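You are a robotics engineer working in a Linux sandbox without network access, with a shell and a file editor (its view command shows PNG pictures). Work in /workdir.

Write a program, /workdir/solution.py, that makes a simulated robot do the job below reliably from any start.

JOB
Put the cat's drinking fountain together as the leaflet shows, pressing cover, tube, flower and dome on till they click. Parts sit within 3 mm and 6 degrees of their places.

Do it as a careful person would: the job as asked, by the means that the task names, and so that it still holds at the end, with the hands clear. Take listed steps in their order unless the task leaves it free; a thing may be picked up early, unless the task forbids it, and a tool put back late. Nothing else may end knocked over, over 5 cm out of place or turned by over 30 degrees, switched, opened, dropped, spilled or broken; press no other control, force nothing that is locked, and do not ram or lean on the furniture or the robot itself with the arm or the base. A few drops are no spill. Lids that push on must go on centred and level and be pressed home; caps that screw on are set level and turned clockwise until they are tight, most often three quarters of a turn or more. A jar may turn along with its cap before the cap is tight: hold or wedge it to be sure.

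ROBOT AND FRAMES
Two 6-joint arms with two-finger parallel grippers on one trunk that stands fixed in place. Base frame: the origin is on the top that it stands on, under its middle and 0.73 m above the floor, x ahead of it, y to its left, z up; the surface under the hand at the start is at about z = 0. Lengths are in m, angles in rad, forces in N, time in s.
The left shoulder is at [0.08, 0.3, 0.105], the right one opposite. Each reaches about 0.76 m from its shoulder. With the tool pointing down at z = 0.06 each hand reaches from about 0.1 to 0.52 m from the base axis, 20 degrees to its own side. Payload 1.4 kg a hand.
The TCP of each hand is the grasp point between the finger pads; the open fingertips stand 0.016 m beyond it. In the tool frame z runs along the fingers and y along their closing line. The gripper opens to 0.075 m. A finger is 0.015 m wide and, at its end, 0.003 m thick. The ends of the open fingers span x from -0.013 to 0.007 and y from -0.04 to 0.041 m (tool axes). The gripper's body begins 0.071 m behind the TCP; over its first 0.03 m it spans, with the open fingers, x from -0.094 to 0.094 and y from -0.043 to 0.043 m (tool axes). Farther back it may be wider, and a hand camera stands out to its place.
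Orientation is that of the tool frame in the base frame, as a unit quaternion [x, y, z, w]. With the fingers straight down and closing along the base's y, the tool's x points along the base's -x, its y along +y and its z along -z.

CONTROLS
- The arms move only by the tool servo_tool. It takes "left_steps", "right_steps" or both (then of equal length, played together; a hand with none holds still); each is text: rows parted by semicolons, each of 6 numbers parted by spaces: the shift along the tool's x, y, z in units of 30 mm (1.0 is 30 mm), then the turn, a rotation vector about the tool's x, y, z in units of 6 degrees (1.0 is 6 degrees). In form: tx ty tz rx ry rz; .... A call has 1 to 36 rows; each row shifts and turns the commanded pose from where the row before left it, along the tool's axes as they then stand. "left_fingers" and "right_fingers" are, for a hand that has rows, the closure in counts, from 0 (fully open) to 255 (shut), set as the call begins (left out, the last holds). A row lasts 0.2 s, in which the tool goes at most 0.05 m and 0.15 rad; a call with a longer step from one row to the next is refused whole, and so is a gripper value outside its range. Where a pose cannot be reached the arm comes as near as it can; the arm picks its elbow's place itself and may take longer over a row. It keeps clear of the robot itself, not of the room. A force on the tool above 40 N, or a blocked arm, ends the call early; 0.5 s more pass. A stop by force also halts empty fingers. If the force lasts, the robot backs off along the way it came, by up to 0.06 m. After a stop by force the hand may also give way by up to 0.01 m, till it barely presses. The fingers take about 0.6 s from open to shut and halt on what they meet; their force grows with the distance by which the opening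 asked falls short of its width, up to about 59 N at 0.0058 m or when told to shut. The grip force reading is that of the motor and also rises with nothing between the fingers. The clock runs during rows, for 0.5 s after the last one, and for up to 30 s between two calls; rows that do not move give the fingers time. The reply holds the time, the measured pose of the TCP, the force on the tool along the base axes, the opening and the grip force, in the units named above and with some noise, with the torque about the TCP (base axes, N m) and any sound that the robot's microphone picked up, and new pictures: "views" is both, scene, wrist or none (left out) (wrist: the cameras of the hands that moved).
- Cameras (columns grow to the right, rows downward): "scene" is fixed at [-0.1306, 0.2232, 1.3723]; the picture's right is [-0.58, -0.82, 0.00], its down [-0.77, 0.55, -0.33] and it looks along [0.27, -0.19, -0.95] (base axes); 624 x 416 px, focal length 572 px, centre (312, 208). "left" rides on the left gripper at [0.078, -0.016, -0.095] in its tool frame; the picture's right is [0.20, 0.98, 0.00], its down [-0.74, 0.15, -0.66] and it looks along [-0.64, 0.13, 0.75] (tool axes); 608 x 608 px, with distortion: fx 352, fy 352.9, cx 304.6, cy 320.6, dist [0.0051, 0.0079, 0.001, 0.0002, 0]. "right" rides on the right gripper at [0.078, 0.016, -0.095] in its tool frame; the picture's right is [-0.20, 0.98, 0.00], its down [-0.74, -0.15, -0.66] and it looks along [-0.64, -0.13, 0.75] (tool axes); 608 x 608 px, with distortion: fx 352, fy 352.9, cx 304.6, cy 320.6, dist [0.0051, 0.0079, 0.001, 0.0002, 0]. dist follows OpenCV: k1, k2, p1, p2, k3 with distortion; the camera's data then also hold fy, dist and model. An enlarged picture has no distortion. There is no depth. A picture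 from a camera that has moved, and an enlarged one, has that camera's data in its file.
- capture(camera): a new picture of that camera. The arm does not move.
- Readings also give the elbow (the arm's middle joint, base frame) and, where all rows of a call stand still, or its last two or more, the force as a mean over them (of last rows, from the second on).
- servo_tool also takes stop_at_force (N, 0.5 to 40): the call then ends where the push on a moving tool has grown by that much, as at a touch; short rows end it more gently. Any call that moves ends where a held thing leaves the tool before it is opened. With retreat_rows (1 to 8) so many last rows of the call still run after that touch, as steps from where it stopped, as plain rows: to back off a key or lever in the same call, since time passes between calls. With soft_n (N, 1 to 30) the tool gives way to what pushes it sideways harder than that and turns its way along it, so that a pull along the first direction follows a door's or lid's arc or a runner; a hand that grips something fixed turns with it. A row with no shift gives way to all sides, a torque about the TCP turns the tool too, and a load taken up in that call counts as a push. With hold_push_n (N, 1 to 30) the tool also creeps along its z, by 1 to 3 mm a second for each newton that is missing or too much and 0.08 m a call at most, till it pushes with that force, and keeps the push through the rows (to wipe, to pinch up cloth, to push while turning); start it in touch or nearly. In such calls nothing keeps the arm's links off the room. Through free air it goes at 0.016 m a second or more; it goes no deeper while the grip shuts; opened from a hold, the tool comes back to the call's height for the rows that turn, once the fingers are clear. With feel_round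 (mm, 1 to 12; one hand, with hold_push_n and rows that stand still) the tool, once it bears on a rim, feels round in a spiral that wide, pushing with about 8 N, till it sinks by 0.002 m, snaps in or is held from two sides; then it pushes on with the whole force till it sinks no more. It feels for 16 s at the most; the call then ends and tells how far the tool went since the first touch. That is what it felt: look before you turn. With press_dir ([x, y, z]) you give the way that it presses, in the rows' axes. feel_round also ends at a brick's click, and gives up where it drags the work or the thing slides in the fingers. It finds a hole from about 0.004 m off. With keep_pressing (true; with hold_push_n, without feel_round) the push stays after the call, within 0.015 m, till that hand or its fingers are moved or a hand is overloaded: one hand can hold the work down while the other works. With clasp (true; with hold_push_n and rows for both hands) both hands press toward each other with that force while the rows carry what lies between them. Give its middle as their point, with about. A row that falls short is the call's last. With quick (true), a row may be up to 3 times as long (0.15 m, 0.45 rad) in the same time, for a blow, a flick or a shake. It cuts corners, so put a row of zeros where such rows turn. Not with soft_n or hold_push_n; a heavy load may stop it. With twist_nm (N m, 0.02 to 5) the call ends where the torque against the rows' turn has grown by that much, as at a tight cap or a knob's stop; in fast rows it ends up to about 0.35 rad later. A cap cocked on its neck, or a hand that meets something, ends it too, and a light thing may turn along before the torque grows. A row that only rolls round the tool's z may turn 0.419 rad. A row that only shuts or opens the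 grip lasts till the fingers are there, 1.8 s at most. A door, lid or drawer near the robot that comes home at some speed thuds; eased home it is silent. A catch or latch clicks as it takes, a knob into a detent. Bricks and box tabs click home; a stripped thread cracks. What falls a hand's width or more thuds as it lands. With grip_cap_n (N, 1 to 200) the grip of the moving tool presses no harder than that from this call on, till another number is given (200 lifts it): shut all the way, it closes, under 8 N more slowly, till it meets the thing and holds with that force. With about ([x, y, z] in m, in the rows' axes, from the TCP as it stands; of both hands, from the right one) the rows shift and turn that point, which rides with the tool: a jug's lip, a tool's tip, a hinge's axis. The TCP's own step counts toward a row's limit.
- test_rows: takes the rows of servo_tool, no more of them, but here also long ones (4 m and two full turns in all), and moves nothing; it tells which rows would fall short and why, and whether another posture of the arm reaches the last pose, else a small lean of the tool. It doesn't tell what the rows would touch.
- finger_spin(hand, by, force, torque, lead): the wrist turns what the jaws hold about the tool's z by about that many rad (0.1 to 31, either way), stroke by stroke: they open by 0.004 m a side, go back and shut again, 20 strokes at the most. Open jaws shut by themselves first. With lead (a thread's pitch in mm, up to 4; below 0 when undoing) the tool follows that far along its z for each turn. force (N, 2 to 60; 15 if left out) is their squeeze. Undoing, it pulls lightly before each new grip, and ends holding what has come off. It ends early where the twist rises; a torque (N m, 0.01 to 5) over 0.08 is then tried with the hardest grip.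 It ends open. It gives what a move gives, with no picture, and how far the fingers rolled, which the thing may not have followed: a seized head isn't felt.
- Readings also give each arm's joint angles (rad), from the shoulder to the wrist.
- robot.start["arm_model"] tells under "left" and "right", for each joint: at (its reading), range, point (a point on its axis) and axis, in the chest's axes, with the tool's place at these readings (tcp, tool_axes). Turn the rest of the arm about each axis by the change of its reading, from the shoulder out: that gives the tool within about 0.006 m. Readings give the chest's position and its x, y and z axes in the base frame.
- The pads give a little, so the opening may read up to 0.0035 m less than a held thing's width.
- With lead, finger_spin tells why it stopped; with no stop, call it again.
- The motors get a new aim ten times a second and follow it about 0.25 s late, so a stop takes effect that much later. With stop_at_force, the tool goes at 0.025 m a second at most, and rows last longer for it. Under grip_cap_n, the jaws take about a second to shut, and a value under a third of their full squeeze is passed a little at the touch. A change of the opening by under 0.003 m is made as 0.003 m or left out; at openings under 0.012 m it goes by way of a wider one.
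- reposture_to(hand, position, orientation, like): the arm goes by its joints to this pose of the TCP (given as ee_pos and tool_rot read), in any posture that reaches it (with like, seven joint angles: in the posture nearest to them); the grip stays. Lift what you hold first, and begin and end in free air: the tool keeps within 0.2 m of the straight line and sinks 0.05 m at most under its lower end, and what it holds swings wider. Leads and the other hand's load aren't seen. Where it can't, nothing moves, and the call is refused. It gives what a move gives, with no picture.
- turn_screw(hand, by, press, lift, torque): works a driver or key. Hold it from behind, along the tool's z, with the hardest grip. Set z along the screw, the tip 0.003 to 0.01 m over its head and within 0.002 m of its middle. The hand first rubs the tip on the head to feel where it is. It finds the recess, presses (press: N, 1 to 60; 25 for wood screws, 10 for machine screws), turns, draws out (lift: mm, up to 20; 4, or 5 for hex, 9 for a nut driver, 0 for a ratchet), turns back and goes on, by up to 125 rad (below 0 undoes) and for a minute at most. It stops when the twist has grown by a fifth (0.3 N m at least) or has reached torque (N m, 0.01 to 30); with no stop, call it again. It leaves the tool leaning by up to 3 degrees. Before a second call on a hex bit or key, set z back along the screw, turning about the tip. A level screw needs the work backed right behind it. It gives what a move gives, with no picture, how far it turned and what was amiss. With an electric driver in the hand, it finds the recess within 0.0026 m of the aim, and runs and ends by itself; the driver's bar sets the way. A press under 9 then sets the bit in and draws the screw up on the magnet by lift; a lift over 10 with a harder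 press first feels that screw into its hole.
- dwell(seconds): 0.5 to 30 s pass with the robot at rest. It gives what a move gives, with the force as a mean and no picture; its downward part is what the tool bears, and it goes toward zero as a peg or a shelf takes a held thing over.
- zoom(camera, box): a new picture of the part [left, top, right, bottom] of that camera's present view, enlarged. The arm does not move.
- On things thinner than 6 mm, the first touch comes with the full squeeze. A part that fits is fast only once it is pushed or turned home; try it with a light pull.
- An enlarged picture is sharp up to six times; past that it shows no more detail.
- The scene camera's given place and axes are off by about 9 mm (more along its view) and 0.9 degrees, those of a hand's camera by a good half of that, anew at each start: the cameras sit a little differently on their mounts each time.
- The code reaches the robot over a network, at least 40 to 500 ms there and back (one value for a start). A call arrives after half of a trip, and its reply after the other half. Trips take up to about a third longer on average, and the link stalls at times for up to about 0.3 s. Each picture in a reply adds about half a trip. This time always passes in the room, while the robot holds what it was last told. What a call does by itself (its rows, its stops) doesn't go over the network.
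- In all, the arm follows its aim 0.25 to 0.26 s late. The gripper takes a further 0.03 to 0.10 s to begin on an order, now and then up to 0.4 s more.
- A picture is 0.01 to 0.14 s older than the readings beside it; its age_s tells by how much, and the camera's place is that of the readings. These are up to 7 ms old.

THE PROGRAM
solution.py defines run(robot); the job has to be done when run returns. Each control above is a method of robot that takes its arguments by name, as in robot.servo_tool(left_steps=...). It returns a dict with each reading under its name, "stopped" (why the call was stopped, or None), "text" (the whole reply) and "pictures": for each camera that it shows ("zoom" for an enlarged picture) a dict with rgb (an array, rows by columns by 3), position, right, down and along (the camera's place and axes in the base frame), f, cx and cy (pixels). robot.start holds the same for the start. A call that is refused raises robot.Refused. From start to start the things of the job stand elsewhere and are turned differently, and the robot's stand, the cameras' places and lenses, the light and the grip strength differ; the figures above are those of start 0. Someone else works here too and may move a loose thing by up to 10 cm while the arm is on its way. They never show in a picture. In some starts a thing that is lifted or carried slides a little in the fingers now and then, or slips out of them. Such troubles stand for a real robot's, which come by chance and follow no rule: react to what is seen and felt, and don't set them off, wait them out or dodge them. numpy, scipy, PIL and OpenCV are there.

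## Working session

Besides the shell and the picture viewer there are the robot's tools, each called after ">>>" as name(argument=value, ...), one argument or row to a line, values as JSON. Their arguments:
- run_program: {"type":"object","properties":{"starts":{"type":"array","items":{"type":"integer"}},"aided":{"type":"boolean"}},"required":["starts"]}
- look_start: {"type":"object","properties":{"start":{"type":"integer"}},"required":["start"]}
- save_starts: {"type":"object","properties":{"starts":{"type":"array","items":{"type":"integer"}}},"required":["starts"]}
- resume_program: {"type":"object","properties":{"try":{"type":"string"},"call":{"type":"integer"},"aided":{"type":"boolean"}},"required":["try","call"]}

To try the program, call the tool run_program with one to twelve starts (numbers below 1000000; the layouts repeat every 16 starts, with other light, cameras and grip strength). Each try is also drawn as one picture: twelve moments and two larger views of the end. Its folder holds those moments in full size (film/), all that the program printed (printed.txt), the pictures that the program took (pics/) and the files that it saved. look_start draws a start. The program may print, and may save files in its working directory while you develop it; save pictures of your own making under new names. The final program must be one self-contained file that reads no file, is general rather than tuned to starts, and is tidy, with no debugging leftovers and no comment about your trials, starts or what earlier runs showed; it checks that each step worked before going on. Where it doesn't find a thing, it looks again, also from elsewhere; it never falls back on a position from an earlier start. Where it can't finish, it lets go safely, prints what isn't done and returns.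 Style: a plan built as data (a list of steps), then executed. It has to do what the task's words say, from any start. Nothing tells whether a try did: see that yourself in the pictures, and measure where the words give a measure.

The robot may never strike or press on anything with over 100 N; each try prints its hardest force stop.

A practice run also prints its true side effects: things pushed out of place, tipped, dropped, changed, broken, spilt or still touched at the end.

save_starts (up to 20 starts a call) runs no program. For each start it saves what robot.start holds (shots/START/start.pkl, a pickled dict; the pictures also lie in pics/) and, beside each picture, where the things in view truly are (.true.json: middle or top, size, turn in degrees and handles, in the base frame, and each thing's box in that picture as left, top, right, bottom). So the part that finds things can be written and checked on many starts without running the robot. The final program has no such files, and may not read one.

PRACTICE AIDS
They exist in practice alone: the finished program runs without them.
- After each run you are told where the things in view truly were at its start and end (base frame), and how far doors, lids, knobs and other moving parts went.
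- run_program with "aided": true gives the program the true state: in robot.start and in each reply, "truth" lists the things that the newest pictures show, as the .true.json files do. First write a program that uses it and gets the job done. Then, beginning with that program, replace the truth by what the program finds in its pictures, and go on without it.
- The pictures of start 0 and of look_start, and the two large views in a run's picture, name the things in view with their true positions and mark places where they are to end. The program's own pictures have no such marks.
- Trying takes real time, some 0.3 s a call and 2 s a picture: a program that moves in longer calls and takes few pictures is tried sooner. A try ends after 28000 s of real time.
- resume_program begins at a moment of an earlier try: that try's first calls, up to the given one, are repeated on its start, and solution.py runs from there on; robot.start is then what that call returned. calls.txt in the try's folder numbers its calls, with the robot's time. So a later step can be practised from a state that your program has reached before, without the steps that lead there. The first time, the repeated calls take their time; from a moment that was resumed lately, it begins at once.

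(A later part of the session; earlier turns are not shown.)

```bash
cd /workdir; cat src/30_arm.py
```

```text
# ---------------------------------------------------------------- the arms

class Mishap(Exception):
    """Something did not go as it should; the step may be tried again."""


class Linkage:
    """The geometry of one arm; works on many postures at once."""

    def __init__(self, rest, limits, points, axes, tool):
        self.rest, self.limits, self.points, self.axes, self.tool = rest, limits, points, axes, tool
        self.crosses = np.cross(np.eye(3), axes[:, None])

    def bent(self, errors):
        """The same arm with offsets on its six joints, a lean of its base (two angles) and a
        shift of the tool in the posture of rest."""
        lean = frame(rotation=turn([*errors[6:8], 0]))
        lean[:3, 3] = self.tool[:3, 3] - carry(lean, self.pose(self.rest + errors[:6])[:3, 3])
        lean[:3, 3] += errors[8:11]
        return Linkage(self.rest - errors[:6], self.limits, carry(lean, self.points),
                       self.axes @ lean[:3, :3].T, lean @ self.tool)

    def chain(self, postures):
        """The tool's poses, and a point and the direction of each joint's axis."""
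        turned = (postures - self.rest)[..., None, None]
        moves = np.zeros((*postures.shape, 4, 4)) + np.eye(4)
        moves[..., :3, :3] += (np.sin(turned) * self.crosses
                               + (1 - np.cos(turned)) * (self.crosses @ self.crosses))
        moves[..., :3, 3] = self.points - (moves[..., :3, :3] @ self.points[..., None])[..., 0]
        for joint in range(1, 6):
            moves[..., joint, :, :] = moves[..., joint - 1, :, :] @ moves[..., joint, :, :]
        points = (moves[..., :3, :3] @ self.points[..., None])[..., 0] + moves[..., :3, 3]
        axes = (moves[..., :3, :3] @ self.axes[..., None])[..., 0]
        return moves[..., 5, :, :] @ self.tool, points, axes

    def pose(self, postures):
        return self.chain(postures)[0]

    def solve(self, goals, seeds=None):
        """Postures for the given tool poses, and for each whether it is in reach."""
        goals = np.reshape(goals, (-1, 4, 4))
        postures = self.guess(goals) if seeds is None else np.zeros((len(goals), 6)) + seeds
        low, high = self.limits[:, 0] + JOINT_MARGIN, self.limits[:, 1] - JOINT_MARGIN
        weights = np.array([1, 1, 1, 0.2, 0.2, 0.2])
        todo = np.arange(len(goals))
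        for _ in range(25):
            tools, points, axes = self.chain(postures[todo])
            turns = turn_vector(goals[todo, :3, :3] @ tools[:, :3, :3].transpose(0, 2, 1))
            errors = np.c_[goals[todo, :3, 3] - tools[:, :3, 3], turns] * weights
            slopes = np.dstack([np.cross(axes, tools[:, None, :3, 3] - points), axes]) * weights
            steps = np.linalg.solve(slopes @ slopes.transpose(0, 2, 1) + 2e-5 * np.eye(6),
                                    slopes @ errors[..., None])[..., 0]
            postures[todo] += steps / np.maximum(1, np.abs(steps).max(1, keepdims=True) / 0.5)
            todo = todo[np.linalg.norm(errors, axis=1) > 5e-5]
            if not len(todo):
                break
        reached = np.all((postures > low) & (postures < high), 1)
        reached[todo] = False
        return postures, reached

    def guess(self, goals):
        """Postures that face the goals, with the wrist rolled about right."""
        wrist = carry(inverse(self.tool), self.points[4] + self.axes[4]
                      * ((self.points[5] - self.points[4]) @ self.axes[4]))
        outward = (goals[:, :3, :3] @ wrist + goals[:, :3, 3] - self.points[0]) * [1, 1, 0]
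        left = np.cross(Z, outward)
        roll = np.arctan2(-np.sum(goals[:, :3, 0] * left, 1), np.sum(goals[:, :3, 1] * left, 1))
        postures = np.tile(self.rest, (len(goals), 1))
        postures[:, 0] = np.arctan2(outward[:, 1], outward[:, 0]) * np.sign(self.axes[0, 2])
        postures[:, 5] = roll * np.sign(self.axes[5, 2])
        return postures


JOINT_MARGIN = 0.03
FRICTION = np.array([5, 8, 7, 6, 6, 7]) * 1e-3      # how far each joint trails its command
SHAKE = 0.016 * (-0.75) ** np.arange(7)             # a dying wiggle that frees the joints
FULL_GAP = 0.075

# One finger, in tool axes, with y counted outward from its gripping face.
FINGER_TIP = [(7, 0, 16), (-5, 0, 16), (7, 3, 14), (-5, 3, 14),
              (7, 0, -13), (7, 8, -13), (-30, 0, -13), (-30, 6, -13)]
FINGER_ROOT = [(7, 0, -13), (7, 8, -13), (-30, 0, -13), (-30, 6, -13),
               (7, 0, -71), (7, 28, -60), (-90, 0, -66), (-90, 10, -66), (-90, 10, -71)]
FINGER_OUTLINE = [[(7.05, 3.12, 13.1), (7.02, 7.39, -10.8)], [(7.27, 8.48, -14.8), (7.26, 22, -47)],
                  [(5, 0, 15), (-4, 0, 14.9)], [(-8.19, -0.48, 10.15), (-51.54, 2.36, -37.4)]]
PALM = box((-94, 8), (-48, 48), (-105, -69))
WRIST = box((-82, -6), (-38, 38), (-215, -105))
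CAMERA = box((8, 100), (-40, 40), (-125, -71))


def both_fingers(points, gap):
    return [(np.array(points) + [0, gap / 2 / MM, 0]) * [1, side, 1] for side in (-1, 1)]


@lru_cache(None)
def hand_blocks(gap_mm):
    fingers = [Block(corners) for piece in (FINGER_TIP, FINGER_ROOT)
               for corners in both_fingers(piece, gap_mm * MM)]
    return [*fingers, PALM, WRIST, CAMERA]


@lru_cache(None)
def hand_skin(gap_mm):
    return np.vstack([block.skin((3 if k < 2 else 8) * MM)
                      for k, block in enumerate(hand_blocks(gap_mm))])


class Arm:
    """One arm with its gripper and camera. Poses are true ones, as far as they are known."""

    def __init__(self, robot, name):
        self.robot, self.name = robot, name
        model = robot.start["arm_model"][name]
        self.joints = np.linalg.norm(model["axis"], axis=1) > 0.5
        rest, limits, points, axes = (np.array(model[key])[self.joints]
                                      for key in ("at", "range", "point", "axis"))
        chest = np.array(robot.start["chest position"])
        tool = frame(model["tcp"] + chest, upright(np.transpose(model["tool_axes"])))
        self.told = self.true = Linkage(rest, limits, points + chest, unit(axes), tool)
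        self.side = np.sign(points[0, 1])
        self.mount_error = self.finger_mount = np.eye(4)
        self.held = self.grip = None        # the thing in the fingers and its pose in tool axes
        self.read(robot.start)
        self.start_reading = self.reading
        self.aim = self.reading             # where the present command would bring the reading

    def read(self, reply):
        value = lambda key: np.array(reply[f"{self.name}_{key}"])
        self.reading = frame(value("ee_pos"), Rotation.from_quat(value("tool_rot")).as_matrix())
        self.posture = value("joint angles")[self.joints]
        self.gap = float(value("finger_gap"))
        self.force = value("contact_force")

    def corrected(self, posture, reading, linkage=None):
        return (linkage or self.true).pose(posture) @ inverse(self.told.pose(posture)) @ reading

    @property
    def tool(self):
        return self.corrected(self.posture, self.reading)

    @property
    def blocks(self):
        return hand_blocks(round(self.gap / MM))

    def posture_at(self, heading, radius, height, pitch, roll):
        """The posture that holds the tool so, seen from the arm's base; angles in degrees,
        counted toward the other arm."""
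        facing = turn(-self.side * heading * DEG * Z)
        rotation = facing @ turn(-pitch * DEG * Y) @ turn(-self.side * roll * DEG * Z) @ turn(np.pi * Y)
        position = self.told.points[0] * [1, 1, 0] + facing @ [radius, 0, height]
        postures, reached = self.told.solve(frame(position, rotation))
        return postures[0] if reached[0] else None

    def rows(self, postures, pace):
        """The rows that lead from the present aim through the postures, and the last pose."""
        rows, here = [], self.aim
        for pose in self.told.pose(np.array(postures)):
            step = between(here, pose)
            count = int(max(np.linalg.norm(step[:3]) / pace, np.linalg.norm(step[3:]) / 0.14)) + 1
            for _ in range(count):
                rows.append((step.reshape(2, 3) / count @ here[:3, :3] / [[0.03], [6 * DEG]]).ravel())
                here = nudged(here, step / count)
        return rows, here

    def send(self, rows, **options):
        text = "; ".join(" ".join(f"{value:.4f}" for value in row) for row in rows)
        reply = self.robot.servo_tool(**{f"{self.name}_steps": text}, **options)
        self.read(reply)
        return reply

    def follow(self, postures, pace=0.04):
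        rows, self.aim = self.rows(postures, pace)
        for first in range(0, len(rows), 36):
            reply = self.send(rows[first:first + 36])
            if reply["stopped"] or "out of reach" in reply["text"]:
                self.aim = self.reading
                raise Mishap(f"the {self.name} arm's move ended early: {reply['stopped']}")

    def line(self, goal, start=None):
        """Postures along the straight line to a tool pose."""
        start = self.tool if start is None else start
        step = between(start, goal)
        count = int(max(np.linalg.norm(step[:3]) / 0.012, np.linalg.norm(step[3:]) / 0.08)) + 1
        poses = [nudged(start, step * (k + 1) / count) for k in range(count)]
        postures, reached = self.true.solve(poses, self.posture)
        if not reached[-1]:
            raise Mishap(f"the {self.name} arm cannot reach where it should go")
        return postures

    def glide(self, goal):
        """A short straight move, with the command leading each joint by its friction."""
        postures = self.line(goal)
        lead = FRICTION * np.tanh((postures - self.posture) / 0.004)
        self.follow([*(postures + lead), postures[-1] + lead[-1]])

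    def settle(self, goal, within=1.0 * MM):
        """Brings the tool to rest at a pose in free air nearby."""
        for _ in range(5):
            postures = self.line(goal)
            self.follow([*postures, *(postures[-1] + SHAKE[:, None]), postures[-1]])
            miss = between(self.tool, goal)
            self.aim = blend(self.aim, self.reading, 0.8)
            if np.linalg.norm(miss * [1, 1, 0.4, 0.05, 0.05, 0.02]) < within:
                return

    def set_fingers(self, gap, squeeze=200):
        closure = int(np.clip(255 * (1 - gap / FULL_GAP), 0, 255))
        return self.send(np.zeros((4 if gap else 7, 6)), grip_cap_n=squeeze,
                         **{f"{self.name}_fingers": closure})

    def look(self, points=None):
        """A picture: the whole view, or enlarged to show the given points of the room."""
        if points is None:
            return self.view_of(self.robot.capture(camera=self.name)["pictures"][self.name])
        lens = self.robot.start["pictures"][self.name]
        mount = inverse(self.start_reading) @ camera_pose(lens)
        local = carry(inverse(self.tool @ self.mount_error @ mount), points)
        pixels = lens["f"] * local[:, :2] / np.maximum(local[:, 2:], 0.02) + [lens["cx"], lens["cy"]]
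        size = np.array(np.shape(lens["rgb"])[1::-1])
        low, high = np.clip(pixels.min(0), 0, size), np.clip(pixels.max(0), 0, size)
        side = int(np.clip((high - low).max() + 16, size.min() / 5, size.min()))
        corner = np.clip((low + high - side) / 2, 0, size - side).astype(int)
        reply = self.robot.zoom(camera=self.name, box=[*corner.tolist(), *(corner + side).tolist()])
        return self.view_of(reply["pictures"]["zoom"])

    def view_of(self, picture):
        view = View(picture, None)
        view.arm, view.posture, view.reading, view.blocks = self, self.posture, self.reading, self.blocks
        view.mount = inverse(self.reading) @ camera_pose(picture)
        self.place_view(view)
        return view

    def place_view(self, view):
        tool = self.corrected(view.posture, view.reading)
        view.pose = tool @ self.mount_error @ view.mount
        view.blockers = [(block, tool) for block in view.blocks[:5]]

    def measure_mount(self):
        """Finds how the camera sits on the hand from where its own open fingers show."""
        outline = Shape(marks=[line for piece in FINGER_OUTLINE for line in both_fingers(piece, self.gap)],
                        fold=1)
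        views = [self.look(), self.look(carry(self.tool, outline.corners))]
        for view in views:
            view.blockers = []
        doubt = doubt_of(4 * MM, 0.4 * DEG, 0.4 * DEG)
        fit = locate(views, outline, self.tool, doubt)
        self.mount_error = self.finger_mount = inverse(fit.pose) @ self.tool @ self.mount_error
        return fit.support


def upright(matrix):
    return Rotation.from_matrix(matrix).as_matrix()


def camera_pose(picture):
    return frame(picture["position"], upright(np.c_[picture["right"], picture["down"], picture["along"]]))
```

```bash
cd /workdir; cat src/40_find.py src/45_room.py; cat dev/t18.py dev/rep.py dev/rec.py dev/x2.py
```

```text
# ---------------------------------------------------------------- finding things

class TopView:
    """The pictures merged into one map of logarithmic colour at a given height."""
    CELL = 2 * MM
    LOW, HIGH = np.array([-0.06, -0.5]), np.array([0.64, 0.5])

    def __init__(self, views, level):
        self.level = level
        xs, ys = (np.arange(low, high, self.CELL) for low, high in zip(self.LOW, self.HIGH))
        points = np.stack(np.meshgrid(xs, ys, [level], indexing="ij"), -1).reshape(-1, 3)
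        total, weight = np.zeros((len(points), 3)), np.zeros(len(points))
        self.best = np.zeros(len(points), int)
        best_weight = np.zeros(len(points))
        for index, view in enumerate(views):
            pixels = view.project(points)
            near = np.flatnonzero(view.contains(pixels))
            rays = view.eye - points[near]
            quality = (rays[:, 2] / np.sum(rays ** 2, 1) ** 1.25) ** 5 * sample(view.free, pixels[near])
            near, quality = near[quality > 0], quality[quality > 0]
            colour = np.log(sample(cv2.blur(view.rgb, (2, 2)), pixels[near]) + 6.0)
            shared = weight[near] > 0.05 * quality
            if shared.sum() > 200:
                known = total[near[shared]] / weight[near[shared], None]
                good = np.minimum(quality, weight[near])[shared]
                colour += np.median((known - colour[shared])[good > np.median(good)], 0)
            total[near] += colour * quality[:, None]
            weight[near] += quality
            self.best[near[quality > best_weight[near]]] = index
            best_weight[near] = np.maximum(best_weight[near], quality)
        self.seen = (weight > 0).reshape(len(xs), len(ys))
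        self.colour = (total / np.maximum(weight, 1e-30)[:, None]).reshape(len(xs), len(ys), 3)

    def candidates(self, kind, taken, count):
        """The most likely poses of a thing on the map, away from the cells marked as taken."""
        feature = np.where(self.seen, self.colour @ LOOKS[kind].tint, 0).astype(np.float32)
        seen = self.seen.astype(np.float32)
        scores, options = [], footprints(kind)
        for _, inner, outer in options:
            total = lambda image, mask: cv2.filter2D(image, -1, mask, borderType=cv2.BORDER_CONSTANT)
            cover = [total(seen, mask) + 1e-3 for mask in (inner, outer)]
            means = [total(feature, mask) / share for mask, share in zip((inner, outer), cover)]
            spread = sum(total(feature ** 2, mask) / share - mean ** 2
                         for mask, share, mean in zip((inner, outer), cover, means))
            score = (means[0] - means[1]) / np.sqrt(np.maximum(spread, 0) + 0.03)
            scores.append(score * np.minimum(*cover) * (total(taken, inner) < 0.35))
        score, option = np.max(scores, 0), np.argmax(scores, 0)
        peaks = np.argwhere((score == cv2.dilate(score, np.ones((9, 9)))) & (score > 0.25))
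        peaks = peaks[np.argsort(-score[tuple(peaks.T)])[:count]]
        return [shifted(options[option[i, j]][0], [*(self.LOW + np.array([i, j]) * self.CELL), 0])
                for i, j in peaks]

    def covered(self, things):
        """The cells of the map that lie under the given things."""
        cells = np.zeros(self.seen.shape, np.float32)
        for shape, pose in things:
            places = np.round((carry(pose, shape.skin)[:, :2] - self.LOW) / self.CELL).astype(int)
            cells[tuple(np.clip(places, 0, np.array(cells.shape) - 1).T)] = 1
        return cv2.dilate(cells, np.ones((3, 3)))


@dataclass
class Looks:
    tint: tuple             # the mix of logarithmic red, green and blue in which it stands out
    leans: tuple = (0,)     # the angles, from upright, at which it can come to rest


BRIGHT, DARK = (0, 0, 1), (0, -1, 0)
LOOKS = {
    "board": Looks((-1, 0, 1)),
    "basin": Looks((-2.5, 5, -2.5)),
    "plate": Looks(BRIGHT),
    "dish": Looks(BRIGHT),
    "filter": Looks((0, -1.5, 0)),
    "pump": Looks(DARK, (0, 90, 180)),
    "foam ring": Looks((-0.6, -0.6, 1.2), (0, 90)),
    "dome": Looks((0, 1, -1), (0, 180)),
    "flower": Looks(BRIGHT, (0, 180)),
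    "tube": Looks(BRIGHT, (0, 90)),
    "cover": Looks(BRIGHT, (0, 90, 180)),
    "holder": Looks(BRIGHT),
    "impeller": Looks(BRIGHT, (0, 105, 180)),
    "peg": Looks(BRIGHT),
}


@lru_cache(None)
def footprints(kind):
    """For each way that a thing can lie: its pose, and masks of its inside and surroundings."""
    shape, options = SHAPES[kind], []
    for lean in LOOKS[kind].leans:
        fold = shape.fold if lean in (0, 180) else 1
        spins = np.arange(0, 360 / fold, 15) if fold and kind not in ("board", "dish") else [0]
        for spin in spins:
            pose = frame(rotation=turn(spin * DEG * Z) @ turn(lean * DEG * Y))
            skin = carry(pose, shape.skin)
            pose[:3, 3] = -(skin.min(0) + skin.max(0)) / 2 * [1, 1, 0] - skin.min(0) * Z
            cells = np.round(carry(pose, shape.skin)[:, :2] / TopView.CELL).astype(int)
            half = np.abs(cells).max(0) + 8
            mask = np.zeros(2 * half + 1, np.uint8)
            mask[tuple((cells + half).T)] = 1
            mask = cv2.morphologyEx(mask, cv2.MORPH_CLOSE, np.ones((3, 3)))
            apart = cv2.distanceTransform(1 - mask, cv2.DIST_L2, 3)
            inner, outer = cv2.erode(mask, np.ones((2, 2))), (apart > 1.5) & (apart < 6)
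            options.append((pose, *((m / m.sum()).astype(np.float32) for m in (inner, outer))))
    return options


def best_views(views, shape, pose, count, others=()):
    """The views that show most of a thing, and from close by."""
    points = carry(pose, shape.corners[::3])
    merits = [np.mean(~view.hidden(points, others)) ** 3 * view.f / np.linalg.norm(view.eye - pose[:3, 3])
              for view in views]
    return [views[k] for k in np.argsort(merits)[::-1][:count] if merits[k] > 0.25 * max(merits) > 0]


def spin_doubt(shape):
    return 0.0 if shape.fold == 0 else 8 * DEG


def fix_spin(view, shape, pose, others=()):
    """The pose turned about its own axis so that its edges suit the picture best."""
    if shape.fold < 2:
        return pose
    poses = [pose @ frame(rotation=turn(spin * DEG * Z)) for spin in np.arange(0, 360 / shape.fold, 4)]
    edges = [view.visible_edges(shape, option, others) for option in poses]
    return poses[int(np.argmax([np.sum(np.exp(-edge_terms(view, *seen, option)[1] ** 2 / 8))
                                if len(seen[0]) else 0 for seen, option in zip(edges, poses)]))]


def calibrate(arms, sightings):
    """Fits the errors of both arms to what they saw of things that stand level.

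    sightings: for each thing its shape, the height that it stands at, and (view, fit) pairs."""
    spreads = np.r_[np.array([0.5, 0.8, 1.4, 3.5, 1.7, 2, 0.3, 1.1]) * DEG,
                    [1.2 * MM] * 3, [1.2 * MM] * 3, [0.2 * DEG] * 3]
    views = list({view for _, _, pairs in sightings for view, _ in pairs})
    starts = [frame([*pairs[0][1].pose[:2, 3], level], swing(pairs[0][1].pose[:3, 2], Z)
                    @ pairs[0][1].pose[:3, :3]) for _, level, pairs in sightings]
    terms = []
    for index, (shape, _, pairs) in enumerate(sightings):
        for view, fit in pairs:
            doubt = fit.doubt + doubt_of(0.7 * MM, 0.2 * DEG, 0.2 * DEG if shape.fold else 10)
            terms.append((index, view, inverse(view.pose) @ fit.pose,
                          np.linalg.cholesky(np.linalg.inv(doubt)).T))

    def unpack(values):
        errors = dict(zip(arms, values[:34].reshape(2, -1) * spreads))
        return ({arm: arm.told.bent(errors[arm]) for arm in arms},
                {arm: nudged(arm.finger_mount, errors[arm][11:]) for arm in arms})

    def misfit(values):
        linkages, mounts = unpack(values)
        cameras = {view: view.arm.corrected(view.posture, view.reading, linkages[view.arm])
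                   @ mounts[view.arm] @ view.mount for view in views}
        steps = values[34:].reshape(-1, 4) * [30 * MM, 30 * MM, 0.7 * MM, 10 * DEG]
        poses = [nudged(start, np.r_[step[:3], 0, 0, step[3]]) for start, step in zip(starts, steps)]
        return np.concatenate([values] + [weight @ between(cameras[view] @ seen, poses[index])
                                          for index, view, seen, weight in terms])

    result = least_squares(misfit, np.zeros(34 + 4 * len(sightings)), loss="soft_l1", f_scale=2,
                           max_nfev=12)
    for arm, linkage, mount in zip(arms, *(part.values() for part in unpack(result.x))):
        arm.true, arm.mount_error = linkage, mount


# ---------------------------------------------------------------- what stands where

@dataclass(eq=False)
class Thing:
    kind: str
    pose: np.ndarray = None         # None while it is not known, or the thing is in a hand
    fitted: bool = False            # whether it has been built into the fountain

    @property
    def shape(self):
        return SHAPES[self.kind]

    @property
    def middle(self):
        return carry(self.pose, Z * self.shape.height / 2)


class Room:
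    """All that is known of the things round the robot."""

    def __init__(self):
        self.things = {kind: Thing(kind) for kind in LOOKS}
        self.things["second filter"] = Thing("filter")

    def __getitem__(self, name):
        return self.things[name]

    def standing(self, *without):
        return [thing for thing in self.things.values()
                if thing.pose is not None and thing.kind != "board" and thing not in without]

    def solids(self, *without):
        return [(thing.shape, thing.pose) for thing in self.standing(*without)]

    def floor(self, points):
        """The height of the table, the board or the basin's bottom under each point."""
        board, basin = self["board"].pose, self["basin"].pose
        if board is None:
            return np.full(len(points), BOARD_TOP)
        on_board = np.all(np.abs(carry(inverse(board), points)[:, :2]) < SHAPES["board"].corners.max(0)[:2], 1)
        return BOARD_TOP * on_board

    def confirm(self, thing, guess, views):
        """Fits a thing near a guessed pose on the floor; None if no picture shows the place."""
        shape, others = thing.shape, self.solids(thing)
        pivot = Z * shape.height * (0.8 if guess[2, 2] > 0.5 else 0.5)
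        ground = self.floor(carry(shifted(guess, np.zeros(3)), shape.skin[::20] * 1.15))
        trials = [(level, 1 * DEG if abs(guess[2, 2]) > 0.9 else 7 * DEG) for level in np.unique(ground)]
        if len(trials) > 1:
            trials.append((BOARD_TOP / 2, min(14 * DEG, BOARD_TOP / shape.radius)))
        if thing.kind == "board":
            trials = [(0, 0.3 * DEG)]
        fits = []
        for level, tilt in trials:
            pose = shifted(guess, Z * level)
            chosen = best_views(views, shape, pose, 3, others)
            if not chosen:
                return None
            doubt = doubt_of([7 * MM, 7 * MM, 3 * MM], tilt, spin_doubt(shape), pose[:3, :3], pivot)
            fit = locate(chosen[:1], shape, pose, doubt, others)
            if thing.kind != "board" and shape.fold > 1:
                pose = fix_spin(chosen[0], shape, fit.pose, others)
                fit = refine(chosen[:1], shape, pose, pose, doubt, others)
            supports = [fit.support]
            for view in chosen[1:]:
                fit = locate([view], shape, fit.pose, fit.doubt + doubt_of(2.5 * MM, 0.5 * DEG, spin_doubt(shape) / 16, fit.pose[:3, :3]), others, keep=2)
                supports.append(fit.support)
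            fit.support = np.average(supports, weights=[3, 2, 1][:len(supports)]) - tilt / 5
            fits.append(fit)
        return max(fits, key=lambda fit: fit.support)

    def find(self, thing, top, views):
        """Looks for a thing on the map; tells whether it was found."""
        thing.pose, best = None, None
        for guess in top.candidates(thing.kind, top.covered(self.solids() if thing.kind != "board" else []), 5):
            fit = self.confirm(thing, guess, views)
            TRACE.append((thing.kind, guess, fit))
            if fit and (best is None or fit.support > best.support):
                best = fit
            if best and best.support > 0.68:
                break
        if best and best.support > 0.4:
            thing.pose = best.pose
        return thing.pose is not None

    def sightings(self, thing, views, doubt):
        """A level thing's shape, its height, and its fit in each view that shows enough of it."""
        shape, others, pairs = thing.shape, self.solids(thing), []
        for view in views:
            seen = np.mean(~view.hidden(carry(thing.pose, shape.fixed_edges[::8, :3] * MM), others))
            if seen > (0.12 if thing.kind == "board" else 0.6):
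                fit = locate([view], shape, thing.pose, doubt, others, keep=2)
                pairs += [(view, fit)] * (fit.support > 0.5)
        return shape, self.floor(thing.pose[None, :3, 3])[0] * (thing.kind != "board"), pairs


TRACE = []
from rep import *
import lib,sys
def understand(arms,views,verbose=False):
    room=Room(); b=room['basin']; room.find(b,TopView(views,.085),views)
    calibrate(arms,[room.sightings(b,views,doubt_of([.014,.014,.008],3*DEG))])
    for v in views: v.arm.place_view(v)
    room.find(b,TopView(views,.085),views); top=TopView(views,.01); room.find(room['board'],top,views); top=TopView(views,.025)
    for k in ('plate','dish','filter','second filter'): room.find(room[k],top,views)
    S=[room.sightings(t,views,doubt_of(.004,.8*DEG,spin_doubt(t.shape)/8)) for t in [room['board']]+room.standing() if t.pose[2,2]>np.cos(2*DEG)]
    calibrate(arms,[x for x in S if len(x[2])>1])
    for v in views: v.arm.place_view(v)
    room.find(b,TopView(views,.085),views); top=TopView(views,.025); lib.TRACE.clear()
    for k,t in sorted(room.things.items(),key=lambda kt:list(LOOKS).index(kt[1].kind)):
        if k!='basin': room.find(t,top,views)
    return room,top
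def report(room,tr):
    for k,t in room.things.items():
        ts=[x for x in tr if NAMES.get(x['name'])==t.kind]; c=' '.join('%.2f'%f.support for kk,g,f in lib.TRACE if kk==t.kind and f)
        if t.pose is None: print('  ',k,'MISSING',c,[x['centre'] for x in ts]); continue
        if not ts: print('  ',k,t.middle*1000,c); continue
        x=min(ts,key=lambda x:np.linalg.norm(x['centre']-t.middle)); e=(t.middle-x['centre'])*1000; dt=angle(t.pose[:3,2],Z)/DEG-x['tilt']
        if t.kind=='board': e[2]+=7.5
        print('  ',k,e.round(1),'tilt',x['tilt'],round(dt,1),c,'<<<<<<' if np.abs(e).max()>5 or abs(dt)>8 else '')
if __name__=='__main__':
  ims=[]
  for s in [int(a) for a in sys.argv[1:]] or sorted(SURV):
    arms,views,tr=survey(SURV[s]); t=time.time(); room,top=understand(list(arms.values()),views); print(s,time.time()-t); report(room,tr); ims.append(topimg(top))
  mont(ims,'../pics/a.png',cols=3,size=500)
from geo import *
np.set_printoptions(precision=2,suppress=True,linewidth=170)
U=np.array([MM,MM,MM,DEG,DEG,DEG])
def survey008(s):
    class R: start=pickle.load(open(f'/workdir/shots/{s}/start.pkl','rb'))
    arms={h:Arm(R,h) for h in ('left','right')}; views=[]; tr={}
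    for h,a in arms.items(): a.mount_error=inverse(MOUNTS[s,h]@frame([0,0,-.001]))
    for l in pickle.load(open(f'/workdir/runs/008_start{s}/log.pkl','rb')):
        for t in l.get('truth') or []: tr[t['name'],t['centre'][1]>0 if t['name']=='carbon filter' else 0]=t
        if l['tag'][:1]=='s' and l['cam']!='scene': a=arms[l['cam']]; a.read(l['r']); views.append(a.view_of(l['pic'])); views[-1].tag=l['tag']
    return arms,views,list(tr.values())
def topimg(m): a=np.exp(m.colour)-6; return (255*(a/np.percentile(a,99.5)).clip(0,1)**.8*m.seen[...,None])[::-1,::-1]
import glob
class Replay:
    def __init__(s,log): s.log=log; s.i=1; s.start=log[0][2]
    def __getattr__(s,name):
        def call(**kw):
            while s.log[s.i][0]!=name: s.i+=1
            s.i+=1; return s.log[s.i-1][2]
        return call
def survey(path):
    log=pickle.load(open(path+'/log.pkl','rb')); R=Replay(log); arms={h:Arm(R,h) for h in ('left','right')}; views=[]; tr={}
    i=1
    while i<len(log):
        name,kw,r=log[i]
        for t in r.get('truth') or []: tr[t['name'],t['centre'][1]>0 if t['name']=='carbon filter' else 0]=t
        if name=='servo_tool':
            for a in arms.values(): a.read(r)
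        if name=='capture':
            a=arms[kw['camera']]
            if i+1<len(log) and log[i+1][0]=='zoom': R.i=i; a.measure_mount(); i+=1
            else: views.append(a.view_of(r['pictures'][a.name]))
        i+=1
    return arms,views,list(tr.values())
SURV={int(p.split('start')[1]):p for p in glob.glob('/workdir/runs/01[01]_start*')}
NAMES['drying board']='board'
def tpose(t): return frame([*t['centre'][:2],0]) if t['name']=='drying board' else truthpose(t)


import pickle as _pickle, time as _time
class Rec:
    def __init__(s,robot): s.robot=robot; s.start=robot.start; s.Refused=robot.Refused; s.log=[('start',{},robot.start)]; s.truth={}
    def __getattr__(s,name):
        def call(**kw):
            r=getattr(s.robot,name)(**kw); s.log.append((name,kw,r))
            for t in r.get('truth') or []: s.truth[t['name'],t['centre'][1]>0 if t['name']=='carbon filter' else 0]=t
            return r
        return call
    def save(s): _pickle.dump(s.log,open('log.pkl','wb'))
LOOKOUTS=[(-4,.36,.135,4,0),(40,.42,.18,20,0),(48,.31,.165,6,0),(60,.27,.16,0,80),(-10,.31,.18,10,110),(-20,.19,.16,0,-45),(10,.23,.16,0,-80),(40,.19,.16,0,-80),(90,.23,.18,10,-80),(60,.27,.18,10,-80),(20,.42,.18,20,-110)]
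def run(robot):
    robot=Rec(robot)
    for h in ('left','right'):
        a=Arm(robot,h); print(h,round(a.measure_mount(),2))
        for spec in LOOKOUTS+[(-5,.26,.16,0,0)]:
            q=a.posture_at(*spec); P=np.linspace(a.posture,q,12)[1:]
            rows,_=a.rows(P,0.04)
            t=robot.test_rows(**{h+'_steps':"; ".join(" ".join(f"{v:.4f}" for v in r) for r in rows[:36])})['text']
            if 'every row' not in t: print(spec,t[:300]); continue
            a.follow([*P,q]); a.look()
    robot.save()
```

View /workdir/start0/pics/000_scene.png

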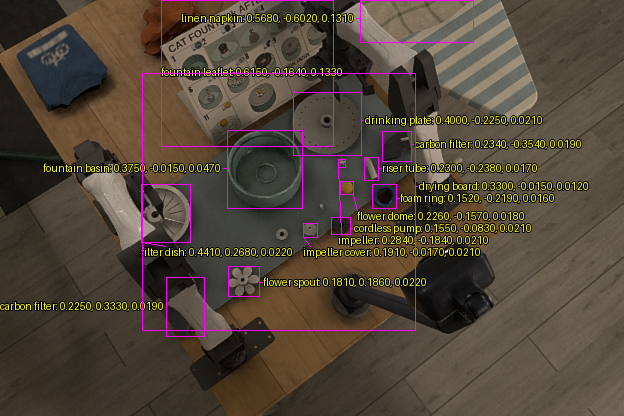

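```bash
cd /workdir; cat dev/geo.py dev/mont.py; head -30 all.txt; cat dev/t14.py; nproc; ls runs pics
```

```text
from lib import *
from mont import *
import pickle,time
def bar(x0,x1,w,a=0):
    p=np.array([[x0,-w/2],[x1,-w/2],[x1,w/2],[x0,w/2]]); c,s=np.cos(a),np.sin(a); return p@np.array([[c,s],[-s,c]])
P={}
P['cordless pump']=(dict(R=21,h=24.5,rc=12.7,ri=10.2,H=29,hf=24.5,r1=7,r2=5.5,h2=23),lambda p:Shape([(0,0),(p['R'],0),(p['R'],p['h']),(p['rc'],p['h']),(p['rc'],p['H']),(p['ri'],p['H']),(p['ri'],p['hf']),(p['r1'],p['hf']),(p['r2'],p['h2']),(p['r2'],10),(0,10)],faint=(9,)),['R'])
P['impeller']=(dict(rm=5,h1=14,h2=15.2,R=9,H=24.5,rh=3,w=1.2,Rv=9),lambda p:Shape([(0,0),(p['rm'],0),(p['rm'],p['h1']),(p['R'],p['h1']),(p['R'],p['h2']),(p['rh'],p['h2']),(p['rh'],p['H']),(0,p['H'])],faint=(5,),slabs=[(bar(p['rh'],p['Rv'],p['w'],k*np.pi/3),p['h2'],p['H']) for k in range(6)],fold=6),['R'])
P['foam ring']=(dict(R=29,r=21.5,H=19),lambda p:Shape([(p['r'],0),(p['R'],0),(p['R'],p['H']),(p['r'],p['H'])]),['R'])
P['impeller cover']=(dict(R=16.5,h1=14,r2=15.5,h2=15,rn=4.8,h3=22.5,rt=4,H=24,rd=3),lambda p:Shape([(0,0),(p['R'],0),(p['R'],p['h1']),(p['r2'],p['h2']),(p['rn'],p['h2']),(p['rn'],p['h3']),(p['rt'],p['H']),(p['rd'],p['H']),(0,p['H'])],faint=(5,)),['R'])
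P['riser tube']=(dict(R=8,r=5,H=58),lambda p:Shape([(p['r'],0),(p['R'],0),(p['R'],p['H']),(p['r'],p['H'])]),['R'])
P['flower dome']=(dict(R=16,h1=10,r2=13,h2=14.5,r3=7,h3=17.3,H=18),lambda p:Shape([(0,0),(p['R'],0),(p['R'],p['h1']),(p['r2'],p['h2']),(p['r3'],p['h3']),(0,p['H'])],faint=(3,4)),['R'])
P['filter dish']=(dict(R=83.5,h1=9,h2=12,ri=72,hf=2.5,rh=16.5,H=25,r=8.5,ro=74,w=3,hd=11),lambda p:Shape([(p['r'],0),(p['ro'],0),(p['ro'],p['h1']),(p['R'],p['h1']),(p['R'],p['h2']),(p['ri'],p['h2']),(p['ri'],p['hf']),(p['rh'],p['hf']),(p['rh'],p['H']),(p['r'],p['H'])],slabs=[(bar(p['rh'],p['ri'],p['w'],a),p['hf'],p['hd']) for a in (np.pi/2,-np.pi/2)],fold=2),['R'])
P['drinking plate']=(dict(R=90,h1=7,h2=10,rh=14,H=24,r=8.5,hh=10),lambda p:Shape([(p['r'],p['h1']),(p['R'],p['h1']),(p['R'],p['h2']),(p['rh'],p['hh']),(p['rh'],p['H']),(p['r'],p['H'])]),['R'])
P['fountain basin']=(dict(R=90,H=76,ri=86,hl=62,rl=78,hf=4,ro=26,hr=8,rr=22.5,rb=88,rc=74,hc=7),lambda p:Shape([(0,0),(p['rb'],0),(p['R'],2),(p['R'],p['H']),(p['ri'],p['H']),(p['ri'],p['hl']),(p['rl'],p['hl']),(p['rl'],p['hc']),(p['rc'],p['hf']),(p['ro'],p['hf']),(p['ro'],p['hr']),(p['rr'],p['hr']),(p['rr'],p['hf']),(0,p['hf'])],faint=(2,)),['R'])
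P['holder']=(dict(R=13,H=10,r1=6.3,r=5.3,h=9),lambda p:Shape([(p['r'],0),(p['R'],0),(p['R'],p['H']),(p['r1'],p['H']),(p['r'],p['h'])]),['R'])
P['peg']=(dict(R=4.3,h=12.5,r=3.5,H=14),lambda p:Shape([(0,0),(p['R'],0),(p['R'],p['h']),(p['r'],p['H']),(0,p['H'])],faint=(2,)),['H'])
P['flower spout']=(dict(R=13,H=26,r=5,hp=14,r0=8),lambda p:Shape([(p['r'],0),(p['R'],0),(p['R'],p['H']),(p['r'],p['H'])]),['R'])
def campose(p): return frame(p['position'],Rotation.from_matrix(np.c_[p['right'],p['down'],p['along']]).as_matrix())
def draw(v,items,gain=1.5,scale=1):
    a=np.clip(v.rgb*gain,0,255).astype(np.uint8)
    if scale!=1: a=cv2.resize(a,None,fx=scale,fy=scale,interpolation=cv2.INTER_CUBIC)
    for k,(sh,T) in enumerate(items):
        pts,tan=v.visible_edges(sh,T,[it for j,it in enumerate(items) if j!=k])
        if not len(pts): continue
        o,d,_=edge_terms(v,pts,tan,T)
        for u,dd in zip(v.project(carry(T,pts)),d):
            cv2.circle(a,tuple((((u+0.5)*scale-0.5)*16).astype(int)),20,(0,255,0) if dd<1.2 else (255,0,0),-1,cv2.LINE_AA,4)
    return a
def truthpose(t):
    R=turn(Z*t['yaw']*DEG)
    if t['tilt']==90: R=R@turn(Y*np.pi/2)
    if t['tilt']==180: R=R@turn(X*np.pi)
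    return frame(np.array(t['centre'])-R[:,2]*t['size'][2]/2,R)
MOUNT={h:frame([0.078,sg*0.016,-0.095],Rotation.from_matrix([[-sg*0.203,-0.739,-0.643],[0.979,-sg*0.153,-sg*0.133],[0,-0.657,0.754]]).as_matrix()) for h,sg in (('left',-1),('right',1))}
MOUNTS=pickle.load(open('/workdir/dev/mounts.pkl','rb'))
FB=[[(8,-.7,17),(-6,-.7,17),(8,4,15),(-6,4,15),(8,-.7,-14),(8,9,-14),(-33,-.7,-14),(-33,7,-14)],
    [(8,-.7,-14),(8,9,-14),(-33,-.7,-14),(-33,7,-14),(8,-.7,-72),(8,34,-72),(-92,-.7,-64),(-92,14,-64),(-92,14,-72)]]
def blockers(gap,tool):
    out=[(Block([(x,y,z) for x in (-100,8) for y in (-90,90) for z in (-69,-90)]),tool)]
    for sg in (-1,1):
        for c in FB: out.append((Block((np.array(c)+[0,gap/2/MM,0])*[1,sg,1]),tool))
    return out
def mkview(l,s):
    h=l['cam']; v=View(l['pic'],campose(l['pic'])); v.tool=inverse(MOUNT[h])@MOUNTS[s,h]@frame([0,0,-.001])
    v.blockers=blockers(l['r'][h+'_finger_gap'],v.pose@v.tool); v.gap=l['r'][h+'_finger_gap']; return v
def repose(v,T):
    v.pose=T; v.blockers=blockers(v.gap,v.pose@v.tool)
NAMES={'fountain basin':'basin','cordless pump':'pump','impeller':'impeller','impeller cover':'cover','foam ring':'foam ring','riser tube':'tube','filter dish':'dish','carbon filter':'filter','drinking plate':'plate','flower spout':'flower','flower dome':'dome'}
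import numpy as np, cv2
from PIL import Image
def mont(ims,path,cols=4,size=400,gain=1.0,tags=None):
    rows=(len(ims)+cols-1)//cols; out=np.zeros((rows*size,cols*size,3),np.uint8)
    for i,a in enumerate(ims):
        a=np.asarray(a); s=size/max(a.shape[:2]); a=cv2.resize(a,(int(a.shape[1]*s),int(a.shape[0]*s)),interpolation=cv2.INTER_AREA if s<1 else cv2.INTER_CUBIC)
        a=np.clip(a*float(gain),0,255).astype(np.uint8)
        if tags: cv2.putText(a,str(tags[i]),(3,14),0,0.5,(255,255,0),1)
        out[(i//cols)*size:(i//cols)*size+a.shape[0],(i%cols)*size:(i%cols)*size+a.shape[1]]=a
    Image.fromarray(out).save(path)
--- 0 {'position': [-0.1306, 0.2232, 1.3723], 'right': [-0.5792, -0.8152, 0.0], 'down': [-0.7705, 0.5474, -0.3266], 'along': [0.2662, -0.1892, -0.9452], 'f': 571.5, 'cx': 312.0, 'cy': 208.0, 'age_s': 0.023}
   cordless pump [0.155, -0.083, 0.021] [0.042, 0.042, 0.029] 130.0 22 [-0.004, 0.045]
   impeller [0.284, -0.184, 0.021] [0.018, 0.018, 0.024] -172.0 0 [0.009, 0.034]
   foam ring [0.152, -0.219, 0.016] [0.058, 0.058, 0.019] 16.0 13 [-0.001, 0.033]
   filter dish [0.441, 0.268, 0.022] [0.167, 0.167, 0.025] 129.0 0 [0.009, 0.034]
   carbon filter [0.225, 0.333, 0.019] [0.067, 0.141, 0.02] 41.0 0 [0.009, 0.029]
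   carbon filter [0.234, -0.354, 0.019] [0.067, 0.141, 0.02] -23.0 0 [0.009, 0.029]
   drinking plate [0.4, -0.225, 0.021] [0.18, 0.18, 0.024] -90.0 0 [0.009, 0.033]
   impeller cover [0.191, -0.017, 0.021] [0.033, 0.033, 0.024] -180.0 0 [0.009, 0.033]
   riser tube [0.23, -0.238, 0.017] [0.016, 0.016, 0.058] 67.0 90 [0.009, 0.025]
   flower spout [0.181, 0.186, 0.022] [0.074, 0.068, 0.026] 64.0 0 [0.009, 0.035]
   flower dome [0.226, -0.157, 0.018] [0.032, 0.032, 0.018] 7.0 0 [0.009, 0.027]
   fountain leaflet [0.615, -0.164, 0.133] [0.42, 0.193, 0.265] -91.0 0 [0.0, 0.265]
   fountain basin [0.375, -0.015, 0.047] [0.18, 0.18, 0.076] -90.0 0 [0.009, 0.085]
   drying board [0.33, -0.015, 0.012] [0.74, 0.33, 0.023] -90.0 0 [0.0, 0.023]
   linen napkin
--- 1 {'position': [-0.1186, -0.8592, 0.3438], 'right': [0.9098, -0.4149, 0.0], 'down': [-0.1041, -0.2282, -0.968], 'along': [0.4017, 0.8808, -0.2509], 'f': 512.8, 'cx': 312.0, 'cy': 208.0, 'age_s': 0.12}
   cordless pump [0.263, 0.215, 0.024] [0.042, 0.042, 0.029] 132.0 0 [0.009, 0.038]
   impeller [0.241, -0.109, 0.021] [0.018, 0.018, 0.024] 37.0 0 [0.009, 0.034]
   foam ring [0.106, -0.119, 0.01] [0.058, 0.058, 0.019] 18.0 0 [0.0, 0.019]
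   filter dish [0.449, 0.222, 0.022] [0.167, 0.167, 0.025] -22.0 0 [0.009, 0.034]
   carbon filter [0.243, 0.307, 0.019] [0.067, 0.141, 0.02] 90.0 0 [0.009, 0.029]
   carbon filter [0.243, -0.337, 0.019] [0.067, 0.141, 0.02] -90.0 0 [0.009, 0.029]
   drinking plate [0.4, -0.225, 0.021] [0.18, 0.18, 0.024] -90.0 0 [0.009, 0.033]
   impeller cover [0.154, -0.246, 0.018] [0.033, 0.033, 0.024] 13.0 23 [-0.001, 0.036]
   riser tube [0.129, 0.225, 0.008] [0.016, 0.016, 0.058] -100.0 90 [0.0, 0.016]
   flower spout [0.094, 0.08, 0.013] [0.074, 0.068, 0.026] 105.0 0 [0.0, 0.026]
   flower dome [0.275, -0.22, 0.018] [0.032, 0.032, 0.018] 74.0 0 [0.009, 0.027]
   fountain leaflet [0.632, -0.186, 0.133] [0.42, 0.193, 0.265] -91.0 0 [0.0, 0.265]
   fountain basin [0.375, -0.015, 0.047] [0.18, 0.18, 0.076] -90.0 0 [0.009, 0.085]
from rep import *
ims=[]
for s in sorted(SURV):
    arms,views,tr=survey(SURV[s]); t=time.time(); m=TopView(views,0.085)
    T={NAMES[t['name']]:tpose(t) for t in tr if t['name'] in NAMES}
    c=m.candidates('basin',m.covered([]),3); print(s,[p[:2,3]*1000 for p in c],T['basin'][:2,3])
    sh=SHAPES['basin']; P0=shifted(c[0],Z*BOARD_TOP); pairs=[]
    for v in views:
        if np.mean(~v.hidden(carry(P0,sh.corners)))>0.55:
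            f=locate([v],sh,P0,doubt_of([.014,.014,.008],2.5*DEG)); pairs.append((v,f))
    print('  ',[(v.arm.name[0],round(f.support,2)) for v,f in pairs])
    calibrate(list(arms.values()),[(sh,BOARD_TOP,[p for p in pairs if p[1].support>0.45])])
    for v in views: v.arm.place_view(v)
    print('  t',time.time()-t)
    for k in ('board','dish','plate','filter','basin'):
        E=[]
        for v in best_views(views,SHAPES[k],T[k],4):
            f=locate([v],SHAPES[k],T[k],doubt_of(.004,.7*DEG,spin_doubt(SHAPES[k])/8)); E.append('%.2f'%f.support+str((between(T[k],f.pose)/U)[:5].round(1)))
        print('   ',k,*E)
    ims.append(topimg(TopView(views,0.025)))
a=np.vstack([np.hstack(ims[:3]),np.hstack(ims[3:])]); Image.fromarray(a.astype(np.uint8)).save('../pics/a.png')
2
pics:
a.png
b.png
e_f128.png
e_s5.png
leaf.png
m0.png
m1.png
m2.png
m3.png

runs:
002_start5
003_start11
004_start5
005_start5
006_start5
007_start1
008_start1
008_start11
008_start3
008_start7
008_start8
009_start1
010_start0
011_start10
011_start11
011_start12
011_start2
011_start7
```

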